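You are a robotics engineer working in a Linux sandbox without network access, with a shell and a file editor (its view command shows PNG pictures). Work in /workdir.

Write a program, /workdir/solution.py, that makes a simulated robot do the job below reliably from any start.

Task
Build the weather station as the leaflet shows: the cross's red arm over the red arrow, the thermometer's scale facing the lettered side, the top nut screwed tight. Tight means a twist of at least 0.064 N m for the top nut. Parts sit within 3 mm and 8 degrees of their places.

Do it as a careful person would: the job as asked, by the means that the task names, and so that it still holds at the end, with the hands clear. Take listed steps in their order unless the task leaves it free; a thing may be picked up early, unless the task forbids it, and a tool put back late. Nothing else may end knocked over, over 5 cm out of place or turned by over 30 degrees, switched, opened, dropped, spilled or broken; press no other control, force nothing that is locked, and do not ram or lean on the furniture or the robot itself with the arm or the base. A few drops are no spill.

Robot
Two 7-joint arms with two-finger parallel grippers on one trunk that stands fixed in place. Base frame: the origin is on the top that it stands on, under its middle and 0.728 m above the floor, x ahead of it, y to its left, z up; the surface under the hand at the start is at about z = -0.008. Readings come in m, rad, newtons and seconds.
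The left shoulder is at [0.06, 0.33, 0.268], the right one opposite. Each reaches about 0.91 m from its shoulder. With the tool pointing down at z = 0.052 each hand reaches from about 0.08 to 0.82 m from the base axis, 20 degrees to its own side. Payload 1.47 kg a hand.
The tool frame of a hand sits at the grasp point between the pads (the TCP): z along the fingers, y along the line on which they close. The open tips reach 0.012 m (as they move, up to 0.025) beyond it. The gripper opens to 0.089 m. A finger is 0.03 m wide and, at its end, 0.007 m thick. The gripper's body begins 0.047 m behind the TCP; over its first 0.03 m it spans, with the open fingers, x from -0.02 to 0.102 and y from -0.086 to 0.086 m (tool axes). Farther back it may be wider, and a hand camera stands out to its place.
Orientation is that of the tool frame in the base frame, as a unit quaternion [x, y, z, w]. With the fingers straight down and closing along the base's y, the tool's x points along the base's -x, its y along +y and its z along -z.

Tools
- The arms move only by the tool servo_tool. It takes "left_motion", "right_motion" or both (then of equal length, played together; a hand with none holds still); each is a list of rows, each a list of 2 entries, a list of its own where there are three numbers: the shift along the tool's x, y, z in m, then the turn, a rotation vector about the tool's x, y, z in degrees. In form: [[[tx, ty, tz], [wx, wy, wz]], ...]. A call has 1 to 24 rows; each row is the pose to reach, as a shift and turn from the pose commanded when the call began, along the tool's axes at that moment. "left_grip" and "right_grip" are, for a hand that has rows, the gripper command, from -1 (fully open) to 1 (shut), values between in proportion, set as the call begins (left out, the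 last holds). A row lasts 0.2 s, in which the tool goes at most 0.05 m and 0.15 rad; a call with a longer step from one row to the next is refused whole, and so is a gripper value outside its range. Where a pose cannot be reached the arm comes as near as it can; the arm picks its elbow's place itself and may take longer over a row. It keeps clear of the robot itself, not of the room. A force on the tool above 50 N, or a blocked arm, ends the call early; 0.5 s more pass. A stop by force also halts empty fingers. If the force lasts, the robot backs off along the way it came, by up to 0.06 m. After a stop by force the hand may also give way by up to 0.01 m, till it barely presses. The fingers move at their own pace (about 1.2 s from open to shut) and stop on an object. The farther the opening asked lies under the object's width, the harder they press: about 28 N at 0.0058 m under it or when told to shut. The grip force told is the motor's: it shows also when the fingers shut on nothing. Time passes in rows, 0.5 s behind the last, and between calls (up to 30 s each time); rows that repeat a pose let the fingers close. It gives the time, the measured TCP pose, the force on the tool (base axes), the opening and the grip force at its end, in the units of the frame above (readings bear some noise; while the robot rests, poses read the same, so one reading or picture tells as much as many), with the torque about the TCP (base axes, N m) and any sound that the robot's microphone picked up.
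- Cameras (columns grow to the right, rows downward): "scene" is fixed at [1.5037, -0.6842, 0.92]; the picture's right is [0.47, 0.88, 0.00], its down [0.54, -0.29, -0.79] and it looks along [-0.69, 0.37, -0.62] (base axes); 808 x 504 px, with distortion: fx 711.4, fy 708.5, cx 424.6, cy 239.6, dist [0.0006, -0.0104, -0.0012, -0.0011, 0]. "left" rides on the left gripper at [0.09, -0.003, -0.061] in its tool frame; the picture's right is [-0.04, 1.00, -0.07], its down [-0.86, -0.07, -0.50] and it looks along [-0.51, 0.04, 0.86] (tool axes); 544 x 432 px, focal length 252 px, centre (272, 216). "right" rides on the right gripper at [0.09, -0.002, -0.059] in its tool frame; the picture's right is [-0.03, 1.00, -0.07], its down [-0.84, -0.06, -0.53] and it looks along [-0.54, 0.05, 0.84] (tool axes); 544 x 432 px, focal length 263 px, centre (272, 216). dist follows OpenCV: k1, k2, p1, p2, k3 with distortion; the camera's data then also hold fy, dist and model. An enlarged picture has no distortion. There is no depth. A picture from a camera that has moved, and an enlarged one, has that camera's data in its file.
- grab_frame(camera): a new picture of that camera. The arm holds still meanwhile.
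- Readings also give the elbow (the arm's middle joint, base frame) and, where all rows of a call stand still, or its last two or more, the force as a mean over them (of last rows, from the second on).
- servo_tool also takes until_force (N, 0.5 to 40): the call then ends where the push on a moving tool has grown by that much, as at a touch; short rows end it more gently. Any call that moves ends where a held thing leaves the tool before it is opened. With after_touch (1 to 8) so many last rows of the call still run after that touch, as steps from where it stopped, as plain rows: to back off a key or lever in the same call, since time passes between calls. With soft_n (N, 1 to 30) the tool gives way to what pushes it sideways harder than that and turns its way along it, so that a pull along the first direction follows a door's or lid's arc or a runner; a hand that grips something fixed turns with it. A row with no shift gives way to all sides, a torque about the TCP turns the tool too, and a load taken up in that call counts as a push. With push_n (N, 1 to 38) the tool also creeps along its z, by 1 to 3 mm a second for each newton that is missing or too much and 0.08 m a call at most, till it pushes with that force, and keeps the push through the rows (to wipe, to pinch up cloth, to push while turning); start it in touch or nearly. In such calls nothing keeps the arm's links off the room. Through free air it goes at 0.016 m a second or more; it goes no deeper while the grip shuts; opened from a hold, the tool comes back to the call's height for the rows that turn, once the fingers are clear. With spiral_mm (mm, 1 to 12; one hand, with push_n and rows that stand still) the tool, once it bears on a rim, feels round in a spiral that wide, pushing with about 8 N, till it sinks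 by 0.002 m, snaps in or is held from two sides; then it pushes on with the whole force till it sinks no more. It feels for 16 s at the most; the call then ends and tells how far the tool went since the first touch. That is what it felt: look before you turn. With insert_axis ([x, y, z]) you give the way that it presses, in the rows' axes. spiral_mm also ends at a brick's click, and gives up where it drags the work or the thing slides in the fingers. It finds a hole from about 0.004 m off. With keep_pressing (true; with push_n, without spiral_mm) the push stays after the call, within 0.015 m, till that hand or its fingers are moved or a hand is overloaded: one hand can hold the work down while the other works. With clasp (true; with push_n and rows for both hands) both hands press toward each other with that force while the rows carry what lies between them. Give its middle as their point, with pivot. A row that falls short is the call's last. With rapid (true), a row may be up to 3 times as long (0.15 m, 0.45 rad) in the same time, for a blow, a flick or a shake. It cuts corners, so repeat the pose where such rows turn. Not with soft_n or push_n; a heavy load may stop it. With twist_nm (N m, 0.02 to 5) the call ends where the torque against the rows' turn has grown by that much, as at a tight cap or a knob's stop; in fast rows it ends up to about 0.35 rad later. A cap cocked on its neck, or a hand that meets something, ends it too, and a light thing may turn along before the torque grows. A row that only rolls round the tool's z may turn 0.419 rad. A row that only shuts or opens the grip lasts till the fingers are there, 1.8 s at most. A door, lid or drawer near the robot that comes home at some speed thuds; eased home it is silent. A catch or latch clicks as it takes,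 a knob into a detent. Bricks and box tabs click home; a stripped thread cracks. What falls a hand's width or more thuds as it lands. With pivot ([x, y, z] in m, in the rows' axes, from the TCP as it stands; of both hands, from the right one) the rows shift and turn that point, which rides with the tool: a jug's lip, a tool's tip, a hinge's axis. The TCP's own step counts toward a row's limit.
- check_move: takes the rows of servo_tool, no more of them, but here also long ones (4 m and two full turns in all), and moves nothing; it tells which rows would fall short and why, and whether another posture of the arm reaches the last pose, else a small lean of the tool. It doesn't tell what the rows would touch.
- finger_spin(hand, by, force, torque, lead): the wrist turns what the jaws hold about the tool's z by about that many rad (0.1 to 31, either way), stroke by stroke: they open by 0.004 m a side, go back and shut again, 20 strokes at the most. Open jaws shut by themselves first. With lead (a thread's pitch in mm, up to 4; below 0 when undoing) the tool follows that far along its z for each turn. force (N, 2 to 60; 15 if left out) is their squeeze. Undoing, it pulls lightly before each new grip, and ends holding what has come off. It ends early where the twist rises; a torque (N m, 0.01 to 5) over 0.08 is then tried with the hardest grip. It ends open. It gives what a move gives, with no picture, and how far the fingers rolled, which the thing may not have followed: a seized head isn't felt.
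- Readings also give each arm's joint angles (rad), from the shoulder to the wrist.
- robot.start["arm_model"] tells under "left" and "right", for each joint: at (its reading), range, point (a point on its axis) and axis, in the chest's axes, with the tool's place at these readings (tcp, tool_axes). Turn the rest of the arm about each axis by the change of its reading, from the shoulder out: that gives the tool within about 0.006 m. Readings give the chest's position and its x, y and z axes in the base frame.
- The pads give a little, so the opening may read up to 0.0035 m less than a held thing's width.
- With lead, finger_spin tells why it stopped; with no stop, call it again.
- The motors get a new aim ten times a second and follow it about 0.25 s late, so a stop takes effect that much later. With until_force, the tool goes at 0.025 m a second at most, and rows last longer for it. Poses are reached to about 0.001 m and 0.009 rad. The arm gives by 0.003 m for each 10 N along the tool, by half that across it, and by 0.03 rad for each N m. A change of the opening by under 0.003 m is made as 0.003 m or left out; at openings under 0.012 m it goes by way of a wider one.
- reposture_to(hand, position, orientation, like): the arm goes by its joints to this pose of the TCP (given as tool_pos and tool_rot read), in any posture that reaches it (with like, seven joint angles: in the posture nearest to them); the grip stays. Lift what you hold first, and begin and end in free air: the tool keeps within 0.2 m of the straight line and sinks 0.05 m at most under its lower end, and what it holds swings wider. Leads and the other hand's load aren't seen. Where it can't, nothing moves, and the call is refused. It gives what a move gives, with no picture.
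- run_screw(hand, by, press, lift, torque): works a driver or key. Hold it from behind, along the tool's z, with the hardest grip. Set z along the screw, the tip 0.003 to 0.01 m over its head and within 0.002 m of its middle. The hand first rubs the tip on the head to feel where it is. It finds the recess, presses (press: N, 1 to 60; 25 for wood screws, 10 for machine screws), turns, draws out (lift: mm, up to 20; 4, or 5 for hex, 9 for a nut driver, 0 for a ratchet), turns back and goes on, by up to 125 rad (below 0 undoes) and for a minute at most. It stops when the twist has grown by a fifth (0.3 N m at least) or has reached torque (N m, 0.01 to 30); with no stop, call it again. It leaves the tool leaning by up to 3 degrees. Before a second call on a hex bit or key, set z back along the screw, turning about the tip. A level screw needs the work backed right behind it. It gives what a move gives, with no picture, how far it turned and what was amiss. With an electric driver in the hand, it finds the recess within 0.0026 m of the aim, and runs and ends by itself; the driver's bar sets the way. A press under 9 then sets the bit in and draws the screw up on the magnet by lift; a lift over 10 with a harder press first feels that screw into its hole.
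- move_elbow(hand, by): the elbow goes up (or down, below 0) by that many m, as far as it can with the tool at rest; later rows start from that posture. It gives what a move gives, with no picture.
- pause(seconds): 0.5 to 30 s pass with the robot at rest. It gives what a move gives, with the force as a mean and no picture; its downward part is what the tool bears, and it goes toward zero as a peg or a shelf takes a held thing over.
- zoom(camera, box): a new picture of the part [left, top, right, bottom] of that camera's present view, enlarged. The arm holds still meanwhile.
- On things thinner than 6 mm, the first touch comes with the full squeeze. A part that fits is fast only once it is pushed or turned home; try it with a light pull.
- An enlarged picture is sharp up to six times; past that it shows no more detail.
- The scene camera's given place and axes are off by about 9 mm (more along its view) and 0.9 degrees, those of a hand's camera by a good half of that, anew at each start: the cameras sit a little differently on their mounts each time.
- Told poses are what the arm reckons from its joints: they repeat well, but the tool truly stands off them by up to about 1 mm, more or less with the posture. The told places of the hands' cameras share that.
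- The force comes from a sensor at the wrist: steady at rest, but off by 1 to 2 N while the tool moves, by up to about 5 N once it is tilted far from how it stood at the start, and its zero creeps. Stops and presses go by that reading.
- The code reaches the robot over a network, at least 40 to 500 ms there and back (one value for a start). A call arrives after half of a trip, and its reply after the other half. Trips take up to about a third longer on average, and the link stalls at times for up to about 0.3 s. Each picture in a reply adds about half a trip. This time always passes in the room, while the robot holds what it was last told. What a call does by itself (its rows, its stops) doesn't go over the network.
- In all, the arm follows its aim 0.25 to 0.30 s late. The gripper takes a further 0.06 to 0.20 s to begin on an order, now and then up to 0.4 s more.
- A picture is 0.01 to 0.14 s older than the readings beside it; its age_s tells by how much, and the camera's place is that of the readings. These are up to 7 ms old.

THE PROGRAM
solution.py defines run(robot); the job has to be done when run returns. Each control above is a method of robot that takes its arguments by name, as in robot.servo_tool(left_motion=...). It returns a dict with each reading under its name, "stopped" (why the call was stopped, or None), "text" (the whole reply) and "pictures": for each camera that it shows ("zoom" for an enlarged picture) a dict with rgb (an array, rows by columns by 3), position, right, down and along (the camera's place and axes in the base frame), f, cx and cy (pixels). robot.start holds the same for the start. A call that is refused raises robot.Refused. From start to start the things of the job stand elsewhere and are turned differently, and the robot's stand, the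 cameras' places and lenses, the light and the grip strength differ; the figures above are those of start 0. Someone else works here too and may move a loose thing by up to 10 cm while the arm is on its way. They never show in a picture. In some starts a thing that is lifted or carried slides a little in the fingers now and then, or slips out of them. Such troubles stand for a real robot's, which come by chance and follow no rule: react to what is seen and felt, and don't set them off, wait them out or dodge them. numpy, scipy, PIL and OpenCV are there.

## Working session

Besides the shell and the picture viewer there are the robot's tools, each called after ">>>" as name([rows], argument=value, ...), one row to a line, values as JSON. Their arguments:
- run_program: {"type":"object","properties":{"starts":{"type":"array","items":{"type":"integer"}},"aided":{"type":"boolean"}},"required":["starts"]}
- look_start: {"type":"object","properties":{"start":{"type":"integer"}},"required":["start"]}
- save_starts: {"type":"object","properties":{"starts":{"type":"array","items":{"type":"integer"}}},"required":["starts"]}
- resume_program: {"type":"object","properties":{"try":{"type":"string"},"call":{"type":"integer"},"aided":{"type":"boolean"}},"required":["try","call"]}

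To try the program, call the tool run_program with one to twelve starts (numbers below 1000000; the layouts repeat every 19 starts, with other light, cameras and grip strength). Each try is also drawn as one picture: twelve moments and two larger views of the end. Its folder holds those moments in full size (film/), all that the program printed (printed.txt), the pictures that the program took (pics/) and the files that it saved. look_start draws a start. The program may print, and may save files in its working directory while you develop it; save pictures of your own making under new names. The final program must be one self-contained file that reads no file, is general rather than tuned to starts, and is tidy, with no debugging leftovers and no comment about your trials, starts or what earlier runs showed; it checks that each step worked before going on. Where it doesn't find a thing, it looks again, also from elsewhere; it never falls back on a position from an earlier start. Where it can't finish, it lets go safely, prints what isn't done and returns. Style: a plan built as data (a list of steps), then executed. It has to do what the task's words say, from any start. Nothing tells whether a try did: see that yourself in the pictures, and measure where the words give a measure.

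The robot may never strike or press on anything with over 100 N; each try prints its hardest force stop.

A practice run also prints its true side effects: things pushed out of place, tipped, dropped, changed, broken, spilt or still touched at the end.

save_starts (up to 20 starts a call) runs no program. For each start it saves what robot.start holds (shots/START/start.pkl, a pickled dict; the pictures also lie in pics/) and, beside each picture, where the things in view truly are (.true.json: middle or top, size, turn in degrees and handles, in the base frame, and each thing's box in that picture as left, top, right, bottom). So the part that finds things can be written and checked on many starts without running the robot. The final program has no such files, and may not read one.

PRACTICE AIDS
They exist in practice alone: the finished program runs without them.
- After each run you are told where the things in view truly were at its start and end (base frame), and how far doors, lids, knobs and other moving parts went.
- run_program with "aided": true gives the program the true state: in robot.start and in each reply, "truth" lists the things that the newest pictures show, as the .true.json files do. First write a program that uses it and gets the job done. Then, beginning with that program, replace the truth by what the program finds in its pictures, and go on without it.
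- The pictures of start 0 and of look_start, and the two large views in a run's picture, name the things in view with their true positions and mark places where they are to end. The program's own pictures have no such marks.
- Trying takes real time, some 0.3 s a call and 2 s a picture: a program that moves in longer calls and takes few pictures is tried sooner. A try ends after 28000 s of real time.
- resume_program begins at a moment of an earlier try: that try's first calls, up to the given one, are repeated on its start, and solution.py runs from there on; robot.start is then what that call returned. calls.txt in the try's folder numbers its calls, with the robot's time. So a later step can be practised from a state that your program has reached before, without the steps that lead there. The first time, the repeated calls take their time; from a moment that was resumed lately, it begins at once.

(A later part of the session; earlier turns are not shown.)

```bash
cd /workdir && cat src/60_site.py
```

```text
# ---------------------------------------------------------------------------
# The site: where things are believed to be, and where an arm has room among them.
# ---------------------------------------------------------------------------

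BASE_HEIGHT, BOARD_HEIGHT = 28 * MM, 9 * MM
TRUNK = np.array([(0, 0, 0.02, 0.065), (-0.02, 0, 0.09, 0.07)] + [(-0.01, 0, z, 0.04) for z in np.arange(0.15, 0.9, 0.04)])
STANDOFF, HOVER = 0.08, 0.03
LET_GO = 12     # the millimetres by which the jaws open to let go
PLACE_TOLERANCE, TURN_TOLERANCE = 3 * MM, 7
SWAY = 0.02     # how far a thing that stands in the base may lean, in rad
GLIMPSED, SEEN, SURE = 0.36, 0.62, 0.8


@dataclass(eq=False)
class Thing:
    name: str
    kind: Kind
    pose: np.ndarray = None
    lost_at: np.ndarray = None
    fitted: bool = False
    poor_grasps: list = field(default_factory=list)
    tried_grips: list = field(default_factory=list)

    @property
    def shape(self):
        return self.kind.shape

    @property
    def middle(self):
        return apply_one(self.pose, self.shape.middle)

    @property
    def corners(self):
        return apply(self.pose, self.shape.corners)

    def lose(self):
        self.lost_at, self.pose = self.middle, None


@dataclass
class Transfer:
    arm: Arm
    grip: Grip
    grasp: np.ndarray
    opening: float
    cost: float


class Site:
    def __init__(self, arms):
        self.arms = arms
        self.things = {name: Thing(name, kind) for name, kind in {**FIXTURES, **PARTS}.items()}
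        self.daring = 0     # from 0 to 1: how much of their safety margins the arms give up
        self.chance = np.random.default_rng(0)

    @property
    def base(self):
        return self.things["base"].pose

    @property
    def centre(self):
        """The point of the board under the middle of the base."""
        return origin(self.base) - BASE_HEIGHT * Z

    def holder(self, thing):
        return self.things.get(f"{thing.name} holder")

    def note(self, thing, pose):
        """Takes a thing as found. Where a thing is first found, there is also its holder."""
        thing.pose = pose
        if thing.kind.holder and not self.holder(thing):
            holder = Thing(f"{thing.name} holder", Kind(thing.kind.holder), pose)
            self.things[holder.name] = holder

    def known(self, *but):
        return [thing for thing in self.things.values() if thing.pose is not None and thing not in but]

    def bodies(self, *but):
        return [(thing.shape, thing.pose) for thing in self.known(self.things["board"], *but)]

    def outside(self, name, points):
        """How far points lie outside the footprint of the base or the board; below 0 inside."""
        shape, pose = self.things[name].shape, self.things[name].pose
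        local = apply(inv(pose), np.reshape(points, (-1, 3))) - shape.middle
        return (abs(local) - np.ptp(shape.corners, axis=0) / 2)[:, :2].max(1).reshape(np.shape(points)[:-1])

    def ground(self, points, margin=0.0):
        """The height of the base, the board or the table under each point."""
        return (origin(self.base)[2] - BASE_HEIGHT * (self.outside("base", points) > margin)
                - BOARD_HEIGHT * (self.outside("board", points) > margin))

    def floor(self, points):
        """The height that a hand keeps above: that of the ground, plus the tallest thing not yet found."""
        missing = [np.ptp(thing.shape.corners[:, 2]) for thing in self.things.values() if thing.pose is None]
        return self.ground(points, 2 * MM) + max(missing, default=0)

    def rebase(self, board):
        """Moves all beliefs along with the board to its better known pose. Gives that move."""
        move = board @ inv(self.things["board"].pose)
        for thing in self.known():
            thing.pose = move @ thing.pose
        return move

    def obstacles(self, arm, *but):
        clouds = [as_balls(apply(thing.pose, thing.shape.cloud), 7 * MM * (thing.name == "leaflet"))
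                  for thing in self.known(self.things["board"], *but)]
        return np.vstack([TRUNK, *clouds] + [other.at_rest for other in self.arms if other is not arm])

    def gap(self, arm, poses, boxes, balls):
        """For each pose of some boxes that an arm carries, their distance to the balls, its column and the floor."""
        corners = apply(poses, np.vstack(mirrored(boxes)))
        return np.minimum(box_gaps(poses, boxes, np.vstack([balls, arm.column])),
                          (corners[..., 2] - self.floor(corners)).min(1))

    def room(self, arm, tools, opening, balls, least_ease=-1):
        """For each tool pose: the arm's ease, the gap round the gripper and the gap round the links."""
        joints, ease = arm.postures(tools)
        hand_gap, link_gap = np.zeros((2, len(tools)))
        live = ease >= least_ease
        if live.any():
            hand_gap[live] = self.gap(arm, tools[live], gripper_boxes(opening), balls)
            link_gap[live] = ball_gaps(arm.link_balls(joints[live]), balls)
        return ease, hand_gap, link_gap

    def effort(self, arm, stations, opening, balls):
        """What it costs to pass through the stations (stacks of tool poses); infinite where it is not safe."""
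        cost = np.zeros(len(stations[0]))
        for tools in stations:
            live = np.isfinite(cost)
            if live.any():
                ease, hand_gap, link_gap = self.room(arm, tools[live], opening, balls, 1 - self.daring / 2)
                strain = 2 * ramp(ease, 4, 1) ** 2 + 4 * ramp(hand_gap, 5 * MM, MM) + 4 * ramp(link_gap, 0.04, 0)
                safe = (hand_gap > (1.5 - 1.4 * self.daring) * MM) & (link_gap > -8 * MM * self.daring)
                cost[live] = np.where(safe, np.maximum(cost[live], strain), np.inf)
        return cost

    def pick_effort(self, arm, thing, grasps, opening):
        tools = thing.pose @ grasps
        stations = [tools, tools @ shift(-STANDOFF * Z), tools @ shift(-0.025 * Z), shift(0.05 * Z) @ tools]
        cost = self.effort(arm, stations, opening, self.obstacles(arm))
        for poor in thing.poor_grasps:
            cost += 3 * (abs(tools[:, :3, 1] @ poor[:3, 1]) > 0.9) * (norm(origin(tools - poor), axis=1) < 0.03)
        for i in np.flatnonzero(np.isfinite(cost)):
            cost[i] += 4 * self.hidden_share(thing, stations[1][i] @ arm.mount)
        return cost

    def put_effort(self, arm, thing, grip, grasp, goals, rise):
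        tools = goals @ grasp
        stations = [tools, shift(rise * Z) @ tools, shift(0.025 * Z) @ tools]
        return self.effort(arm, stations, grip.opening(LET_GO), self.obstacles(arm, thing))

    def hidden_share(self, thing, eye):
        points = apply(thing.pose, thing.shape.skin[::50])
        near = [other for other in self.known(thing, self.things["board"])
                if norm(other.middle - thing.middle) < other.shape.radius + 0.12]
        return np.mean(np.any([other.shape.hides(other.pose, origin(eye), points) for other in near], axis=0))

    def plan_transfer(self, thing, goals, goal_costs, rise, stances):
        """The cheapest transfer that takes the thing to one of the goals, or None.
        stances(grip, grasps) tells for each grasp how the thing ends at a goal, and what that costs."""
        groups = []
        for grip in thing.kind.grips:
            grasps, costs = grip.grasps(thing.shape)
            ends, end_costs = stances(grip, grasps)
            costs = np.round(costs + end_costs + tilt_cost(thing.pose @ grasps))
            costs += (grip != thing.kind.grips[0]) * (6 + 3 * thing.tried_grips.count(grip))
            groups += [(cost, grip, grasps[costs == cost], ends[costs == cost]) for cost in np.unique(costs)]
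        best, least = None, np.inf
        arms = sorted(self.arms, key=lambda arm: arm.reluctance(thing.middle))
        for (cost, grip, grasps, ends), arm, narrow in itertools.product(ranked(groups)[::-1], arms, (0, 1)):
            cost += narrow + arm.reluctance(thing.middle)
            if cost >= least:
                continue
            opening = grip.opening(10 if narrow else 18)
            costs = cost + self.pick_effort(arm, thing, grasps, opening)
            for i in np.argsort(costs)[:2 if len(goals) > 20 else 8]:
                if costs[i] < least:
                    put_costs = goal_costs + self.put_effort(arm, thing, grip, ends[i] @ grasps[i], goals, rise)
                    if (total := costs[i] + put_costs.min()) < least:
                        best, least = Transfer(arm, grip, grasps[i], opening, total), total - 0.3
        return best

    def plan_fitting(self, step):
        """A transfer of the step's part straight to its seat."""
        thing = self.things[step.part]
        steepest = 1 if step.screwed else min(35 + lean(thing.pose) / 4 + 30 * self.daring, STEEPEST)

        def stances(grip, grasps):
            return shift(0 * origin(grasps)), tilt_cost(grasps, 0 if grip.spare else steepest)

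        seats, lifts, costs = self.ways_in(step)
        return self.plan_transfer(thing, shift(np.outer(lifts, Z)) @ seats, costs, step.way + HOVER, stances)

    def plan_relay(self, thing):
        """A transfer of the thing to a free place, where it ends as nearly upright as it can."""
        return self.plan_transfer(thing, *self.free_places(thing), 0.05, thing.kind.stances)

    def pinches(self, thing, opening):
        """A handful of tool poses in which two opposite faces of the thing lie between the pads."""
        skin, normals = apply(thing.pose, thing.shape.skin), thing.shape.normal @ axes_of(thing.pose).T
        points = self.chance.choice(skin, 8000)
        direction, pitch, bank, *offset = self.chance.uniform(
            (0, -50, -35, -12, -12, 2), (360, 50, 35, 12, 12, 9), (len(points), 6)).T
        tools = (shift(points) @ turn(Z, direction) @ turn(Y, pitch) @ turn(X, bank) @ DOWNWARD
                 @ shift(np.transpose(offset) * MM - tip_reach(opening) * Z))
        x, y, z = np.moveaxis(apply(inv(tools), skin), -1, 0)
        between = (abs(x) < 13 * MM) & (abs(y) < opening / 2) & (z < tip_reach(opening) - 2 * MM)
        facing = between * (tools[:, :3, 1] @ normals.T)
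        off_centre = abs(np.where(between, y, -1).max(1) + np.where(between, y, 1).min(1)) / 2
        return tools[(np.minimum(facing.max(1), -facing.min(1)) > 0.9) & (off_centre < 7 * MM)]

    def plan_drag(self, arm, thing):
        """A tool pose and an opening with which to pinch the thing, and a shift toward free space; or None."""
        balls, skin = self.obstacles(arm, thing), apply(thing.pose, thing.shape.skin)
        walls = KDTree(balls[balls[:, 2] > skin[:, 2].min() + 3 * MM, :3])

        def crowding(pull):
            gaps = np.array([walls.query(skin + share * pull)[0].min() for share in (0.1, 0.25, 0.5, 0.75, 1)])
            return (ramp(gaps, 0.06, 0) ** 3).sum() + arm.reluctance(thing.middle + pull) ** 2 / 10

        pulls = sorted(apply_one(turn(Z, ANY_WAY), (0.06, 0, 0.012)), key=crowding)[:8]
        for opening in (0.036, 0.02, 0.066):
            tools = self.pinches(thing, opening)
            closing = tip_reach(max(opening - 0.02, 0.018)) - tip_reach(opening)
            stations = [tools @ shift(depth * Z) for depth in (closing, -0.02, -STANDOFF)]
            costs = tilt_cost(tools) + self.effort(arm, stations, opening, self.obstacles(arm))
            tools = tools[np.argsort(costs)[:min(np.isfinite(costs).sum(), 40)]]
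            for pull in pulls:
                stations = [shift(share * pull) @ tools for share in (0.3, 0.6, 1)]
                for tool in tools[np.isfinite(self.effort(arm, stations, opening, balls))]:
                    return tool, opening, pull
        return None

    def ways_down(self, arm):
        """Tool poses in which to leave the arm's load on the ground, best first.
        A thing that cannot yet be set upright is laid so that it is best to take next."""
        thing, grasp = arm.load, inv(arm.held)
        places, costs = self.free_places(thing)
        places = places @ thing.kind.stances(arm.grip, grasp[None])[0]
        costs += self.put_effort(arm, thing, arm.grip, grasp, places, 0.05)
        costs += 100 * ramp(self.elbow_room(thing, apply(places, thing.shape.cloud)).min(1), 0.02, 0)
        order = np.argsort(costs)[:min(np.isfinite(costs).sum(), 36)]
        for i in order[lean(places[order]) > 70]:
            later = self.plan_relay(replace(thing, pose=places[i]))
            costs[i] += later.cost if later else 100
        return places[sorted(order, key=costs.item)] @ grasp

    def ways_in(self, step):
        """The poses in which the step's part may end, the heights above them to let go at, and the costs."""
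        socket = self.things[step.onto].pose
        turns, lifts = block(step.turns, (0, 4, 8, 11) if step.slides else (0,)).T
        seats = socket @ shift(np.multiply(step.seat, MM)) @ turn(Z, turns + heading(self.base[:3, 0]) - heading(socket[:3, 0]))
        return seats, lifts * MM, 0.1 * lifts

    def in_place(self, step):
        """Whether the step's part is believed to sit as it should."""
        thing, seat = self.things[step.part], self.ways_in(step)[0][0]
        off = apply_one(thing.pose - seat, thing.shape.middle * Z)
        sway = SWAY * (thing.middle - origin(self.base))[2]
        turned = abs(heading((inv(seat) @ thing.pose)[:3, 0])) if len(step.turns) == 1 else 0
        return (max(norm(off[:2]) - sway, abs(off[2])) < PLACE_TOLERANCE
                and max(lean(thing.pose), turned) < TURN_TOLERANCE)

    def move_base(self, pose):
        """Moves the beliefs about the base and all that is built on it."""
        move = pose @ inv(self.base)
        for thing in self.known():
            if thing.fitted or thing.name == "base":
                thing.pose = move @ thing.pose

    def neighbours(self, thing):
        """The loose things and holders that stand within a finger's reach of this one."""
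        return [other for other in self.known(thing) if other.name not in FIXTURES and not other.fitted
                and norm((apply(other.pose, other.shape.cloud) - thing.middle)[:, :2], axis=1).min() < 0.06]

    def way_out(self, thing):
        """How far a thing has to go straight up to be free of what it stands in or on."""
        tops = [other.corners[:, 2].max() for other in self.known(thing)
                if norm((origin(other.pose) - origin(thing.pose))[:2]) < 0.02]
        return max([0.04] + [top - thing.corners[:, 2].min() + 0.02 for top in tops])

    def elbow_room(self, thing, points):
        """For each point on the board, the level distance to the other things and to a little past the board's edge."""
        taken = np.vstack([apply(other.pose, other.shape.cloud) for other in self.known(thing, self.things["board"])])
        return np.minimum(KDTree(taken[:, :2]).query(points[..., :2])[0], 0.02 - self.outside("board", points))

    def free_places(self, thing):
        """Poses on bare board from which an arm can go on to the base, and their costs."""
        grid = apply(self.base, block(np.arange(-0.36, 0.37, 0.02), np.arange(-0.15, 0.12, 0.02), [-BASE_HEIGHT]))
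        space = self.elbow_room(thing, grid)
        reach = np.min([np.maximum(abs(norm((grid - arm.shoulder)[:, :2], axis=1) - 0.48),
                                   norm((origin(self.base) - arm.shoulder)[:2]) - 0.52) for arm in self.arms], axis=0)
        costs = 3 * ramp(space - thing.shape.radius, 0.07, -0.02) + 3 * norm(grid - origin(self.base), axis=1)
        costs[(space < 0.02 + norm(thing.shape.corners[:, :2], axis=1).max()) | (reach > 0.17)] = np.inf
        chosen = []
        for i in np.argsort(costs):
            if np.isfinite(costs[i]) and len(chosen) < 5 and all(norm(grid[i] - grid[j]) > 0.08 for j in chosen):
                chosen.append(i)
        turns = turn(Z, np.arange(0, 360, 30))
        return (shift(grid[chosen])[:, None] @ turns).reshape(-1, 4, 4), np.repeat(costs[chosen], len(turns))

    def lookouts(self, arm, point, distance):
        """Tool poses in free air from which the arm's camera looks at the point, from this far or farther."""
        direction, pitch, bank = block(range(0, 360, 30), (0, -20, 20), (0, -15, 15)).T
        for farther in (0, 0.06, 0.12, 0.2, 0.3):
            slant = 1 + 4 * farther
            tools = (shift(point) @ turn(Z, direction) @ DOWNWARD @ turn(Y, slant * pitch) @ turn(X, slant * bank)
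                     @ shift(-apply_one(arm.mount, (distance + farther) * unit(np.array([0, -0.15, 1])))))
            ease, hand_gap, link_gap = self.room(arm, tools, FULL_OPENING, self.obstacles(arm), 2)
            tools = tools[(ease >= 2) & (np.minimum(hand_gap, link_gap) >= 0.035)]
            if len(tools) >= 8:
                return tools
        raise Trouble(f"the {arm.side} arm has no place to look from")

    def varied_lookouts(self, arm, point, count, feature):
        """Some lookouts whose cameras differ as much as they can in a feature, in the order of the wrist's roll."""
        tools = self.lookouts(arm, point, 0.28)
        clear = [not any(shape.hides(pose, eye, point[None]) for shape, pose in self.bodies())
                 for eye in origin(tools @ arm.mount)]
        tools = tools[clear] if sum(clear) >= 8 else tools
        apart = cdist(*[feature(tools @ arm.mount).reshape(len(tools), -1)] * 2)
        chosen = [apart.sum(1).argmin()]
        while len(chosen) < count:
            chosen.append(apart[chosen].min(0).argmax())
        return sorted(tools[chosen], key=lambda tool: arm.to_polar(tool)[3])

    def best_lookout(self, arm, thing):
        tools = self.lookouts(arm, thing.middle, 0.2 + thing.shape.radius)
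        polar = arm.to_polar(tools)
        costs = 0.01 * norm(polar[:, 4:], axis=1) + 0.002 * abs(polar[:, 3] - arm.to_polar(arm.tool)[3])
        return tools[np.argmin(costs + [4 * self.hidden_share(thing, tool @ arm.mount) for tool in tools])]

    def route(self, arm, goal):
        """The lowest way for the tool to the goal that keeps well clear of everything, or None."""
        balls = np.vstack([self.obstacles(arm, arm.load)]
                          + [other.bulk(other.joints) for other in self.arms if other is not arm])

        def gaps(tools):
            _, hand, links = self.room(arm, tools, arm.opening, balls)
            if arm.load:
                x, y, z = arm.load.shape.corners.T
                box = np.array([[(x.min(), x.max()), (0, abs(y).max()), (z.min(), z.max())]])
                hand = np.minimum(hand, self.gap(arm, tools @ arm.held, box, balls))
            return hand, links

        ends = np.array([arm.tool, goal])
        hand_ends, link_ends = gaps(ends)
        farthest = arm.to_polar(ends)[:, 1].max()
        best, least = None, 0.012 + 0.02 * self.daring
        for height in np.arange(origin(ends)[:, 2].min(), 0.52, 0.035):
            for distance in [1] + [d for d in (0.58, 0.45) if d < farthest]:
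                path = arm.swing(goal, height, distance)
                if arm.postures(path)[1][len(path) // 8:].min() <= 0:
                    continue
                hand_gap, link_gap = gaps(path)
                away = 0.15 * cdist(origin(path), origin(ends))
                lack = max((np.minimum((hand_ends + away).min(1) - 3 * MM, 0.025) - hand_gap).max(),
                           (np.minimum((link_ends + away).min(1) - 3 * MM, 0.03) - link_gap).max())
                if lack <= 0:
                    return path
                if lack < least and min(3 * hand_gap.min(), link_gap.min()) > -8 * MM * self.daring:
                    best, least = path, lack
        return best

    def swivel_for(self, arm, path):
        """The swivel of the elbow to set out with, so that the shoulder and the links stay clear along a path."""
        swivels = np.array([arm.joints[2], 0.3, 0, -0.3, -0.6, -0.9, -1.2])
        starts, ease = arm.postures(np.tile(arm.tool, (len(swivels), 1, 1)), swivels)
        starts[0], ease[0] = arm.joints, 1
        tracks = arm.drift(starts, path)
        joints = tracks.reshape(-1, 7)
        gaps = ball_gaps(np.hstack([arm.link_balls(joints), arm.housing(joints)]), self.obstacles(arm, arm.load))
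        strain = 400 * np.maximum(0.008 - gaps, 0) + 4 * ramp(arm.leeway(joints), 0.15, -0.1)
        costs = strain.reshape(tracks.shape[:2]).max(1) + (tracks[:, -1, 2] - WORK_SWIVEL) ** 2 + 0.7 * (swivels != swivels[0])
        return swivels[np.where(ease > 0, costs, np.inf).argmin()]

    def laid(self, shape, pose, point, view):
        """The pose moved along the sight of one of the shape's points until it stands on the ground."""
        pixel, attitude = view.project(apply_one(pose, point)), shift(-origin(pose)) @ pose
        above = apply_one(attitude, point)[2] - lowest_point(attitude, shape.corners)
        for _ in range(2):
            level = 0 if self.base is None else self.ground(apply_one(pose, shape.middle * Z))
            if shape is BASE and self.base is not None:
                level = self.centre[2]
            pose = shift(view.lands(pixel, level + above) - apply_one(attitude, point)) @ attitude
        return pose

    def search(self, thing, view, centre, extent):
        """Looks through a view for the thing, within the extent of the centre.
        Gives (agreement, pose) for each likely place, best first."""
        kind = thing.kind if self.holder(thing) else thing.kind.packed
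        shape, bodies = kind.shape, self.bodies(thing)
        colour, anchor, radius = kind.spot.colour, np.multiply(kind.spot.point, MM), kind.spot.radius * MM

        def astray(points):
            outside = 0 * points[..., 0] if self.base is None else self.outside("board", points)
            return abs(outside - np.clip(outside, *np.multiply(kind.off_board, MM)))

        def examine(spot, rest):
            guesses = shift(spot) @ kind.attitudes(rest, 4) @ shift(-anchor)
            turning = len(guesses) > 1
            grain = max(shape.radius / 32 * turning, 0.7 * MM)
            score, pose = lock_on(shape, [self.laid(shape, guess, anchor, view) for guess in guesses],
                                  view, bodies, 1.6 * radius, grain)
            if score < GLIMPSED:
                return 0, pose
            pose = refine(shape, self.laid(shape, pose, shape.middle, view), [view], bodies,
                          (0.01, 0.01, 0.0005, 0.3, 0.3, 5 * turning), (3 * grain, 1.5 * grain, max(grain / 2, MM)))
            middle = apply_one(pose, shape.middle)
            if not view.shows(middle[None], bodies)[0] or view.shows(apply(pose, shape.skin), bodies).mean() < 0.5:
                return 0, pose
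            return agreement(shape, pose, view, bodies) - 0.03 * (rest != 0) - 0.5 * astray(middle), pose

        height = centre[2] + anchor[2] - shape.corners[:, 2].min()
        spots = blobs(view, colour, radius, height, centre, extent)
        if thing.name in PARTS:
            raised = view.lands(view.project(spots), height + BASE_HEIGHT)
            on_base = np.flatnonzero(self.outside("base", raised) < 0)
            spots = np.insert(spots, on_base, raised[on_base], axis=0)
        spots = spots[view.shows(spots, bodies) & (astray(spots) < 0.17)]
        found = []
        for spot in spots[np.argsort(astray(spots) > 0, kind="stable")][:kind.spot.rivals]:
            found.append(ranked(examine(spot, rest) for rest in kind.rests)[0])
            if found[-1][0] > SURE and not shape.clear:
                break
        return ranked(item for item in found if item[0] > GLIMPSED)
```

```bash
cd /workdir && cat src/40_arm.py src/70_eyes.py
```

```text
# ---------------------------------------------------------------------------
# The arms: gripper geometry, kinematics and moves.
# ---------------------------------------------------------------------------

FULL_OPENING = 0.0888
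AMPLE = 0.04
DOWNWARD = turn(X, 180)
WORK_SWIVEL, REST_SWIVEL = -0.25, -0.55


class Trouble(Exception):
    """Something did not work out; the step can be tried again."""


def tip_reach(opening):
    """How far the finger tips stand beyond the TCP."""
    return np.sqrt(0.055 ** 2 - (opening / 2 - 0.009) ** 2) - 0.030


def gripper_boxes(opening):
    """The gripper's half with y >= 0, as boxes of (x, y, z) ranges in the tool frame."""
    half, tip = opening / 2 / MM, tip_reach(opening) / MM
    return MM * np.array([
        [(-16, 16), (half, half + 7), (tip - 42, tip)],
        [(-8, 8), (half + 7, half + 12), (tip - 42, tip - 8)],
        [(-15, 15), (half, half + 20), (tip - 55, tip - 42)],
        [(-15, 15), (min(half, 20), min(half + 48, 86)), (-80, tip - 55)],
        [(-20, 28), (0, 50), (-80, -47)],
        [(-37, 37), (0, 50), (-160, -80)],
        [(-56, -30), (0, 16), (-120, -80)],
        [(28, 110), (0, 14), (-100, -63)]])


def mirrored(boxes):
    """The corners of each box, and those of its mirror image in y."""
    return [block(*box) * (1, side, 1) for box in boxes for side in (-1, 1)]


@lru_cache(maxsize=None)
def gripper_shape(opening):
    """The gripper as far as it can stand in a camera's way."""
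    return Shape([("", corners / MM) for corners in mirrored(gripper_boxes(opening)[:6])])


@dataclass
class Balls:
    """The links of an arm as far as they stand in a camera's way."""
    balls: np.ndarray

    def hides(self, pose, eye, points, swell=0.0):
        rays, centres = points - eye, apply(pose, self.balls[:, :3]) - eye
        share = np.clip(rays @ centres.T / (rays ** 2).sum(1, keepdims=True), 0, 1)
        return (norm(share[..., None] * rays[:, None] - centres, axis=2) < self.balls[:, 3] + swell).any(1)


def box_gaps(tools, boxes, balls):
    """For each tool pose, the least distance from its boxes, mirrored in y, to the balls (x, y, z, radius)."""
    low, high = boxes[..., 0].min(0) - AMPLE, boxes[..., 1].max(0) + AMPLE
    middles, halves = boxes.mean(2), np.ptp(boxes, axis=2) / 2
    bounds = apply(tools, block((low[0], high[0]), (-high[1], high[1]), (low[2], high[2]))).reshape(-1, 3)
    balls = balls[((balls[:, :3] + balls[:, 3:] > bounds.min(0)) & (balls[:, :3] - balls[:, 3:] < bounds.max(0))).all(1)]
    centres, radii = balls[:, :3].T.copy(), balls[:, 3]
    gaps = np.full(len(tools), AMPLE)
    for i, tool in enumerate(tools):
        points = tool[:3, :3].T @ (centres - origin(tool)[:, None])
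        points[1] = abs(points[1])
        near = ((points + radii > low[:, None]) & (points - radii < high[:, None])).all(0)
        if near.any():
            outside = abs(points[:, None, near] - middles.T[..., None]) - halves.T[..., None]
            distance = np.sqrt((np.maximum(outside, 0) ** 2).sum(0)) + np.minimum(outside.max(0), 0)
            gaps[i] = min(AMPLE, (distance.min(0) - radii[near]).min())
    return gaps


def ball_gaps(links, balls):
    """For each set of link balls, the least distance to the other balls."""
    tall = balls[balls[:, 2] + balls[:, 3] > links[..., 2].min() - 0.11]
    tall = tall[np.unique(np.round(tall / 0.015), axis=0, return_index=True)[1]]
    gaps = cdist(links.reshape(-1, 4)[:, :3], tall[:, :3]) - tall[:, 3]
    return (gaps.min(1).reshape(links.shape[:-1]) - links[..., 3]).min(-1)


def as_balls(points, radius=0.0):
    return np.column_stack([points, np.full(len(points), radius)])


class Link:
    """The robot's controls, with its newest readings."""

    def __init__(self, robot):
        self.robot, self.readings = robot, dict(robot.start)

    def call(self, control, **arguments):
        try:
            reply = getattr(self.robot, control)(**arguments)
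        except self.robot.Refused as refusal:
            raise Trouble(f"{control} was refused: {refusal}") from refusal
        self.readings.update(reply)
        return reply


class Arm:
    def __init__(self, link, side):
        self.link, self.side = link, side
        start = link.readings
        model, chest = start["arm_model"][side], shift(start["chest position"])
        chest[:3, :3] = np.transpose(start["chest axes"])
        self.at, self.limits = np.array(model["at"]), np.array(model["range"])
        self.pivots, self.axes = apply(chest, model["point"]), unit(np.array(model["axis"]) @ chest[:3, :3].T)
        self.model_tool = chest @ shift(model["tcp"])
        self.model_tool[:3, :3] = chest[:3, :3] @ np.transpose(model["tool_axes"])
        self.shoulder = self.pivots[0]
        self.roll_sense = -np.sign(self.axes[6] @ self.model_tool[:3, 2])
        self.rest = self.from_polar((28 * np.sign(self.shoulder[1]), 0.29, 0.42, 0, 0, 0))
        self.column = np.array([(*self.shoulder[:2], z, radius) for z, radius in (
            (0, 0.068), (0.05, 0.052), (0.09, 0.052), (0.13, 0.052), (0.17, 0.056), (0.22, 0.07), (0.268, 0.085))])
        self.at_rest = self.bulk(self.postures(self.rest[None], REST_SWIVEL)[0][0])
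        self.camera = Camera(side, start["pictures"][side])
        self.mount = inv(self.tool) @ View.of(self.camera.picture, self.camera).told
        self.board = None
        self.lag = np.eye(4)
        self.load, self.grip, self.held = None, None, None
        self.offers = 0     # how often the load has been offered to its socket with this hold

    @property
    def tool(self):
        pose = shift(self.link.readings[f"{self.side}_tool_pos"])
        pose[:3, :3] = Rotation.from_quat(self.link.readings[f"{self.side}_tool_rot"]).as_matrix()
        return pose

    @property
    def opening(self):
        return self.link.readings[f"{self.side}_grip_width"]

    @property
    def joints(self):
        return np.array(self.link.readings[f"{self.side}_joint angles"])

    def reluctance(self, point):
        """A cost for working at a point with this arm rather than with the other."""
        return 8 * ((point - self.shoulder)[:2] ** 2).sum() + 0.5 * (self.board is None)

    def chain(self, joints):
        """For a stack of joint angles: the tool poses, and each joint's pivot and axis."""
        pose = np.eye(4)
        pivots, axes = [], []
        for pivot, axis, angle in zip(self.pivots, self.axes, (joints - self.at).T):
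            pose = pose @ shift(pivot) @ twist(np.multiply.outer(angle, axis)) @ shift(-pivot)
            pivots.append(apply_one(pose, pivot))
            axes.append(pose[:, :3, :3] @ axis)
        return pose @ self.model_tool, np.stack(pivots, 1), np.stack(axes, 1)

    def nearer(self, joints, tools, free):
        """The joint angles after the least change of the free ones toward the tool poses, and the miss before it."""
        reached, pivots, axes = self.chain(joints)
        error = np.hstack([origin(tools) - origin(reached), 0.3 * rotvec_of(tools @ inv(reached))])
        slopes = np.concatenate([np.cross(axes, origin(reached)[:, None] - pivots), 0.3 * axes], 2) * free[:, None]
        step = np.linalg.solve(slopes @ slopes.swapaxes(1, 2) + 1e-4 * np.eye(7), slopes @ error[..., None])[..., 0]
        return joints + step / np.maximum(1, abs(step).max(1, keepdims=True) / 0.5), norm(error, axis=1)

    def postures(self, tools, swivel=WORK_SWIVEL):
        """Elbow-up joint angles for a stack of tool poses, with the third joint at the swivel, and their ease:
        how far they are from stretch and joint limits, where 0 is at a limit and 1 is fit for work."""
        polar = self.to_polar(tools)
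        joints = np.tile([0, 0.2, 0, 1.6, 0, 1.2, 0], (len(tools), 1))
        joints[:, 0] = np.radians(polar[:, 0]) * np.sign(self.axes[0, 2]) - swivel
        joints[:, 2] = swivel
        joints[:, 6] = np.radians(polar[:, 3]) * self.roll_sense
        for _ in range(12):
            joints, miss = self.nearer(joints, tools, np.arange(7) != 2)
        ease = np.min([(0.645 - norm(self.chain(joints)[1][:, 5] - self.shoulder, axis=1)) / 0.012,
                       self.leeway(joints) / 0.25,
                       (1.6 - abs(joints[:, 4])) / 0.3,
                       (joints[:, 5] + 0.25) / 0.25], axis=0)
        return joints, np.where(miss < 0.002, ease, -1)

    def leeway(self, joints):
        return np.minimum(joints - self.limits[:, 0], self.limits[:, 1] - joints).min(-1)

    def drift(self, joints, tools):
        """The joint angles that the arm picks by itself through the tool poses, from each of a stack of postures."""
        track = []
        for tool in tools:
            for _ in range(2):
                joints = self.nearer(joints, tool, np.ones(7))[0]
            track.append(joints)
        return np.stack(track, 1)

    def housing(self, joints):
        """The ball round the housing that stands out sideways from the shoulder."""
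        outward = self.chain(joints)[2][:, 1] * np.sign(self.axes[0, 2])
        return as_balls(self.shoulder + 0.075 * outward, 0.058)[:, None]

    def link_balls(self, joints):
        """Balls (x, y, z, radius) that fill the cranked upper arm, the forearm and the wrist."""
        tools, pivots, _ = self.chain(joints)
        crank = self.housing(joints)[:, 0, :3] - self.shoulder
        upper_arm, forearm = unit(pivots[:, 2] - self.shoulder), unit(pivots[:, 5] - pivots[:, 3])
        knots = [self.shoulder + 1.2 * crank + 0.03 * upper_arm, self.shoulder + crank + 0.1 * upper_arm,
                 self.shoulder + 0.2 * upper_arm, pivots[:, 2], pivots[:, 3], pivots[:, 3] + 0.14 * forearm,
                 pivots[:, 5], apply_one(tools, (0, 0, -0.247)), apply_one(tools, (0, 0, -0.16))]
        counts, radii = (2, 3, 2, 1, 3, 4, 2, 3), (0.058, 0.058, 0.055, 0.06, 0.06, 0.05, 0.05, 0.042)
        return np.stack([as_balls(a + share * (b - a), radius)
                         for a, b, count, radius in zip(knots, knots[1:], counts, radii)
                         for share in np.arange(1, count + 1) / count], 1)

    def bulk(self, joints):
        """Balls that hold the whole arm in a posture, with its column and its hand."""
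        hand = as_balls(apply_one(self.chain(joints[None])[0], (0.02, 0, -0.07)), 0.115)
        return np.vstack([self.column + (0, 0, 0, 0.03), self.link_balls(joints[None])[0], hand])

    def to_polar(self, tools):
        """Tool poses as bearing and distance from the shoulder, height, roll and two tilts (degrees, m)."""
        offset = origin(tools) - self.shoulder
        bearing = heading(offset)
        local = turn(Z, -bearing) @ tools
        tilts = unit(np.cross(-Z, local[..., :3, 2])) * tilt(local)[..., None]
        roll = heading((twist(-np.radians(tilts)) @ local)[..., :3, 0])
        return np.stack([bearing, norm(offset[..., :2], axis=-1), origin(tools)[..., 2], roll,
                         tilts[..., 0], tilts[..., 1]], -1)

    def from_polar(self, polar):
        bearing, distance, height, roll, *tilts = np.moveaxis(np.asarray(polar, float), -1, 0)
        level = 0 * height
        return (shift(self.shoulder * (1, 1, 0)) @ turn(Z, bearing) @ shift(np.stack([distance, level, height], -1))
                @ twist(np.radians(np.stack([*tilts, level], -1))) @ turn(Z, roll) @ DOWNWARD)

    def swing(self, goal, height, distance):
        """Poses round the shoulder from the tool's own to the goal, crossing at this height and distance."""
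        start, end = self.to_polar(self.tool), self.to_polar(goal)
        start[3] += 360 * np.round((np.degrees(self.joints[6]) * self.roll_sense - start[3]) / 360)
        corners = np.array([start, start, end, end])
        corners[1:3, 1] = np.clip(corners[1:3, 1], 0.22, distance)
        corners[1:3, 2] = np.maximum(corners[1:3, 2], height)
        dense = self.from_polar(np.concatenate([np.linspace(a, b, 200) for a, b in zip(corners, corners[1:])]))
        steps = inv(dense[:-1]) @ dense[1:]
        rows = np.cumsum(np.maximum(norm(origin(steps), axis=1) / 0.03, norm(rotvec_of(steps), axis=1) / 0.11))
        return dense[1 + np.searchsorted(rows, np.linspace(0, rows[-1], int(rows[-1]) + 2)[1:] - 1e-9)]

    def servo(self, poses, opening=None, **options):
        """Takes the tool through the poses, one for each row. Gives the reason for a stop, or None.
        Rows count from the pose last commanded, which the tool misses by a small lag."""
        steps = inv(self.tool @ self.lag) @ np.asarray(poses)
        rows = [[origin(step).tolist(), np.degrees(rotvec_of(step)).tolist()] for step in steps]
        options[f"{self.side}_motion"] = rows
        if opening is not None:
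            options[f"{self.side}_grip"] = float(np.clip(1 - 2 * opening / FULL_OPENING, -1, 1))
        stopped = self.link.call("servo_tool", **options)["stopped"]
        trust = 0 if stopped else 0.8 * ramp(norm(origin(steps[-1])), 0.1, 0)
        self.lag = blend(np.eye(4), inv(self.tool) @ poses[-1], trust)
        return stopped

    def reposture(self, tool, swivel):
        self.link.call("reposture_to", hand=self.side, position=origin(tool).tolist(),
                       orientation=Rotation.from_matrix(tool[:3, :3]).as_quat().tolist(),
                       like=self.postures(tool[None], swivel)[0][0].tolist())

    def swivel_to(self, swivel):
        """Swings the elbow round, in steps so small that the tool stays where it is."""
        tool, now = self.tool, self.joints[2]
        for angle in np.linspace(now, swivel, 1 + int(np.ceil(abs(swivel - now) / 0.35)))[1:]:
            self.reposture(tool, angle)

    def follow(self, poses):
        """Moves through free air, and comes to rest at the last pose."""
        for part in np.array_split(poses, -(-len(poses) // 20)):
            stopped = self.servo([*part, part[-1], part[-1]])
            if stopped or norm(origin(self.tool) - origin(part[-1])) > 8 * MM:
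                raise Trouble(f"the {self.side} arm did not get through: {stopped}")

    def line(self, goal, stride):
        """Poses from the one last commanded straight to the goal, a stride apart at most."""
        start = self.tool @ self.lag
        between = inv(start) @ goal
        count = int(max(norm(origin(between)) / stride, norm(rotvec_of(between)) / 0.1)) + 1
        return blend(start, goal, np.arange(1, count + 1) / count)

    def glide(self, goal, stride=0.02):
        self.follow(self.line(goal, stride))

    def feel(self, goal, force, stride=1.5 * MM):
        """Goes straight for the goal until something pushes back. Tells whether it was stopped."""
        poses = self.line(goal, stride)
        return any(self.servo(part, until_force=force) for part in np.array_split(poses, -(-len(poses) // 24)))

    def approach(self, goal):
        """Goes gently to a goal among things, where nothing should be in the way."""
        if self.feel(goal, 5, 4 * MM) or norm(origin(self.tool) - origin(goal)) > 4 * MM:
            raise Trouble(f"the {self.side} hand was held up")

    def set_opening(self, opening):
        self.servo([self.tool @ self.lag], opening)

    def holds(self, grip):
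        return abs(self.opening - grip.opening(-1)) < 3 * MM and self.link.readings[f"{self.side}_gripper_force"] > 4

    def check_load(self):
        if not self.holds(self.grip):
            raise Trouble(f"the {self.load.name} has left the fingers")


# ---------------------------------------------------------------------------
# The eyes: taking pictures, and correcting beliefs by them.
# ---------------------------------------------------------------------------

FINE = (3 * MM, 1.5 * MM, 0.8 * MM, 0.6 * MM)


class Eyes:
    def __init__(self, link, site):
        self.link, self.site = link, site
        self.scene = Camera("scene", link.readings["pictures"]["scene"])

    def outlook(self, camera):
        """The camera's whole view as it stands now, but with no new picture."""
        view = View.of(camera.picture, camera)
        for arm in self.site.arms:
            view.limbs.append((gripper_shape(round(arm.opening, 3)), arm.tool))
            if arm.camera is camera:
                view.told = arm.tool @ arm.mount
            else:
                view.limbs.append((Balls(arm.link_balls(arm.joints[None])[0]), np.eye(4)))
        return view

    def zoom(self, whole, low, high):
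        box = np.round(np.clip([low, high], 0, whole.size)).astype(int).ravel().tolist()
        picture = self.link.call("zoom", camera=whole.camera.name, box=box)["pictures"]["zoom"]
        return View.of(picture, whole.camera, whole.limbs)

    def look(self, camera, points, border):
        """A new picture of some points, with a border in metres."""
        whole = self.outlook(camera)
        pixels, margin = whole.project(points), border / whole.grain(points.mean(0))
        low, high = np.clip([pixels.min(0) - margin, pixels.max(0) + margin], 0, whole.size)
        size = whole.size * np.clip(((high - low) / whole.size).max(), 1 / 6, 1)
        low = np.clip((low + high - size) / 2, 0, whole.size - size)
        return self.zoom(whole, low, low + size)

    def panorama(self, camera, tiles):
        """A new picture of the camera's whole view, put together from tiles x tiles enlarged ones."""
        whole = self.outlook(camera)
        wide = replace(whole, rgb=np.zeros((*whole.size[::-1] * tiles, 3), np.uint8),
                       focal=whole.focal * tiles, centre=(whole.centre + 0.5) * tiles - 0.5)
        for cell in np.ndindex(tiles, tiles):
            low = whole.size * cell / tiles
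            tile = self.zoom(whole, low - whole.size / 130, low + whole.size * (1 / tiles + 1 / 130))
            scale = wide.focal / tile.focal
            cv2.warpAffine(tile.rgb, np.column_stack([np.diag(scale), wide.centre - scale * tile.centre]),
                           tuple(wide.size), wide.rgb, cv2.INTER_LINEAR, cv2.BORDER_TRANSPARENT)
            wide.told = tile.told
        return wide

    def calibrate(self, views, shape, camera_spread, base_spread):
        """Corrects the views' camera by the base, which is level. Gives the base's pose.
        The spreads are a shift (m) and a turn (degrees) each."""
        base, bodies = self.site.base, self.site.bodies(self.site.things["base"])
        spread = np.repeat([camera_spread[0], np.radians(camera_spread[1]), base_spread[0], 0, np.radians(base_spread[1])],
                           (3, 3, 3, 2, 1))
        poses = []
        for view in views:
            score, pose = lock_on(BASE, base @ turn(Z, np.arange(-3, 4)), view, bodies, 0.04, 2 * MM)
            if score < 0.3:
                raise Trouble(f"the {view.camera.name} camera does not show the base")
            poses.append(refine(shape, pose, [view], bodies, (0.01, 0.01, 0.01, 1, 1, 1), (8 * MM, 4 * MM, 2 * MM)))

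        def place(x, view):
            return view.eye @ inv(view.told @ nudge(x[:6] * spread[:6])) @ base @ nudge(x[6:] * spread[6:])

        x = fit(shape, views, place, 12, bodies, (2 * MM, 2 * MM, 1.5 * MM, MM), 100, poses) * spread
        camera, base = views[0].camera, base @ nudge(x[6:])
        camera.correction = nudge(x[:6])
        samples = []
        for view in views:
            points = apply(base, BOARD.skin[BOARD.normal[:, 2] > 0.9])
            u, v = np.round(view.project(points[view.shows(points, [(BASE, base)])])).astype(int).T
            samples.append(view.rgb[v, u])
        camera.grey = np.median(np.vstack(samples), axis=0)
        return base

    def track(self, thing, guess, views, span):
        """Follows a loose thing that lies within the span of the guess in the last view.
        It is taken to rest flat on the ground unless it clearly doesn't. Gives (agreement, pose)."""
        shape, view, bodies = thing.shape, views[-1], self.site.bodies(thing)
        turning = thing.kind.period > 0 or 10 < lean(guess) < 170
        guesses = about(apply_one(guess, shape.middle), turn(Z, np.arange(-12, 13, 4) if turning else [0])) @ guess
        locked = lock_on(shape, guesses, view, bodies, min(span, shape.radius), max(shape.radius / 60, 0.6 * MM))[1]
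        free = refine(shape, locked, [view], bodies, (0.01, 0.01, 0.004, 3, 3, 5 * turning), FINE[:2])
        free = refine(shape, free, views, bodies, (0.005, 0.005, 0.005, 6, 6, 3 * turning), FINE)
        found = [(agreement(shape, free, view, bodies) - 0.06, free)]
        holder = self.site.holder(thing)
        whole = thing.kind.packed.shape if holder and norm(origin(holder.pose - free)) < 0.02 else shape
        for pose in (locked, free):
            pose = self.site.laid(whole, levelled(pose, shape.middle, thing.kind.rests), shape.middle, view)
            pose = refine(shape, pose, views, bodies, (0.005, 0.005, 0.0004, *[thing.kind.play] * 2, 3 * turning), FINE)
            found.append((agreement(shape, pose, view, bodies), pose))
        return ranked(found)[0]

    def identify(self, thing, point, views):
        """Finds a thing that may lie or lean any way near the point, in views from several sides.
        Gives (agreement, pose)."""
        shape, bodies = thing.shape, self.site.bodies(thing)
        twins = [other.middle for other in self.site.known(thing) if other.kind is thing.kind]
        grain = max(shape.radius / 60, MM)

        def rate(middle, attitudes, span):
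            poses, places = attitudes @ shift(-shape.middle), middle + block(*[np.linspace(-span, span, 29)] * 3)
            scores = joint_scores(shape, shift(middle) @ poses, views, [], places - middle, grain)
            heights = places[:, 2] - self.site.ground(places, -shape.radius)
            scores -= lowest_point(poses, shape.corners)[:, None] + heights < -MM - span / 8
            for twin in twins:
                scores -= norm(places - twin, axis=1) < shape.radius
            return ranked(zip(scores.max(1), attitudes, places[scores.argmax(1)]))

        found = []
        for rest in thing.kind.rests:
            starts = []
            for _, attitude, middle in rate(point, thing.kind.attitudes(rest, 6), 0.03):
                if all(norm(rotvec_of(attitude.T @ other)) > 0.6 for other, _ in starts):
                    starts.append((attitude, middle))
            for attitude, middle in starts[:2]:
                for step in (3, 14, 14, 8, 8, 4, 4, 2, 2):
                    _, attitude, middle = rate(middle, attitude @ wobbles(step), 14 * grain)[0]
                pose = refine(shape, shift(middle) @ attitude @ shift(-shape.middle), views, bodies,
                              (0.005, 0.005, 0.005, 8, 8, 8), FINE)
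                score = np.mean([agreement(shape, pose, view, bodies) for view in views])
                points = apply(pose, shape.cloud)
                afloat = abs((points[:, 2] - self.site.ground(points, -3 * MM)).min())
                found.append((score - 0.015 * (lean(pose) > 100) - 0.05 * ramp(afloat, 2 * MM, 9 * MM), score, pose))
        return ranked(found)[0][1:]

    def track_seated(self, thing, seat, view):
        """Follows a part that should be at the height of its seat. Gives (agreement, pose)."""
        shape, bodies = thing.shape, self.site.bodies(thing)
        guesses = seat @ turn(Z, np.arange(-24, 25, 4) if thing.kind.period else [0])
        pose = lock_on(shape, guesses, view, bodies, 0.015, max(shape.radius / 60, 0.6 * MM))[1]
        pose = refine(shape, pose, [view], bodies, (0.003, 0.003, 0.0001, 1, 1, 5 * (thing.kind.period > 0)), FINE)
        return agreement(shape, pose, view, bodies), pose

    def track_load(self, arm, views):
        """Finds how the arm's upright load sits between the pads. It is taken not to have slid unless it clearly has.
        Gives (agreement, pose in the tool's frame)."""
        shape, pinch, view = arm.load.shape, arm.grip.pinch, views[0]
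        tool = view.told @ inv(arm.mount)
        guess = tool @ arm.held
        axes = shift(apply_one(guess, pinch)) @ turn(Z, heading(tool[:3, 1]) - 90)
        up, roll = -tool[:3, 2], 8 * arm.grip.rolls
        widest = roll * max(arm.offers, 1) ** 2
        turned = lock_on(shape, guess @ turn(Z, np.arange(-widest, widest + 1, 2)), view, [], 0.003, 0.5 * MM, up)[1]
        steady = refine(shape, shift(origin(guess - turned)) @ turned, views, [], (0.002, 0.001, 0.0002, 0.1, 0.3, roll),
                        FINE[1:], axes, [turned] * len(views))
        drops, swings = block(np.arange(-24, 7, 3) * MM, range(-20, 21, 4)).T
        guesses = shift(np.outer(drops, up)) @ axes @ turn(Y, swings) @ inv(axes) @ guess
        slid = [refine(shape, pose, views, [], (0.002, 0.001, 0.002, 0.1, 2, roll), FINE, axes)
                for _, pose in ranked(slide(shape, guesses, view, [], 0.015, 0.6 * MM, up))[:3]]
        found = []
        for pose in (steady, *slid):
            sideways = abs(apply_one(inv(axes) @ pose, pinch)[0])
            doubt = 0.04 * (pose is not steady) + 0.12 * ramp(sideways, MM, 5 * MM)
            found.append((agreement(shape, pose, view, []) - doubt, pose))
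        score, pose = ranked(found)[0]
        return score, inv(tool) @ pose

    def track_base(self, view):
        """Follows the base and what is built on it, which can slide a little on the board. Gives the agreement."""
        base, bodies = self.site.base, self.site.bodies(self.site.things["base"])
        pose = lock_on(BASE, base @ turn(Z, np.arange(-4, 5)), view, bodies, 0.03, 2 * MM)[1]
        pose = refine(BASE, pose, [view], bodies, (0.005, 0.005, 0, 0, 0, 2), FINE[:3])
        score = agreement(BASE, pose, view, bodies)
        if score > SEEN and norm(apply(pose - base, BASE.corners), axis=1).max() > 2 * MM:
            self.site.move_base(pose)
        return score

    def track_socket(self, thing, views, arm):
        """Corrects the pose of the base, or of a thing that stands in it with a little play, past the arm's load."""
        play = 0.1 if thing.name == "base" else 1
        spread = (0.001, 0.001, 0.0004, play, play, 3 * play * (thing.kind.period > 0))
        views = [replace(view, limbs=[*view.limbs, (arm.load.shape, view.told @ inv(arm.mount) @ arm.held)])
                 for view in views]
        shape, bodies = thing.shape, self.site.bodies(thing, arm.load)
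        offsets = block(*[np.arange(-6, 6.1, 0.5) * MM] * 2, [0])
        offset = offsets[joint_scores(shape, [thing.pose], views, bodies, offsets, 0.5 * MM).argmax()]
        found = []
        for guess, reaches, doubt in ((thing.pose, (5 * MM, *FINE), 0), (shift(offset) @ thing.pose, FINE[1:], 0.02)):
            pose = refine(shape, guess, views, bodies, spread, reaches, guess)
            found.append((np.mean([agreement(shape, pose, view, bodies) for view in views]) - doubt, pose))
        return ranked(found)[0][1]

    def read_scale(self, thermometer, view):
        """Turns the belief about the upright thermometer so that its scale is on its -y, with the bulb near its foot.
        Gives the side that the view shows: "scale", "back" or None."""
        pose, bodies = thermometer.pose, self.site.bodies(thermometer)
        score, locked = lock_on(THERMOMETER, pose @ turn(Z, (0, 180)), view, bodies, 0.008, 0.7 * MM)
        seen_at = shift(origin(locked - pose)) @ pose
        facing = unit(apply_one(inv(pose), origin(view.eye)) - THERMOMETER.middle)[1]
        face = block(range(-10, 11), [4 * np.sign(facing)], range(21, 76)) * MM
        face = face[view.shows(apply(seen_at, face), bodies)]
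        if score < SEEN or abs(facing) < 0.25 or len(face) < 600:
            return None
        u, v = np.round(view.project(apply(seen_at, face))).astype(int).T
        tinted = view.hsv[v, u, 1] > 0.56
        if 0.33 < tinted.mean() < 0.67:
            return None
        side = "scale" if tinted.mean() < 0.5 else "back"
        if (side == "scale") == (facing > 0):
            pose = pose @ turn(Z, 180)
        bulb, top = (tinted[abs(face[:, 2] - z * MM) < 5 * MM] for z in (25.5, 64.5))
        if side == "scale" and len(bulb) >= len(top) > 100 and top.mean() > bulb.mean() + 0.12:
            pose = pose @ about(THERMOMETER.middle, turn(Y, 180))
        thermometer.pose = pose
        return side
```

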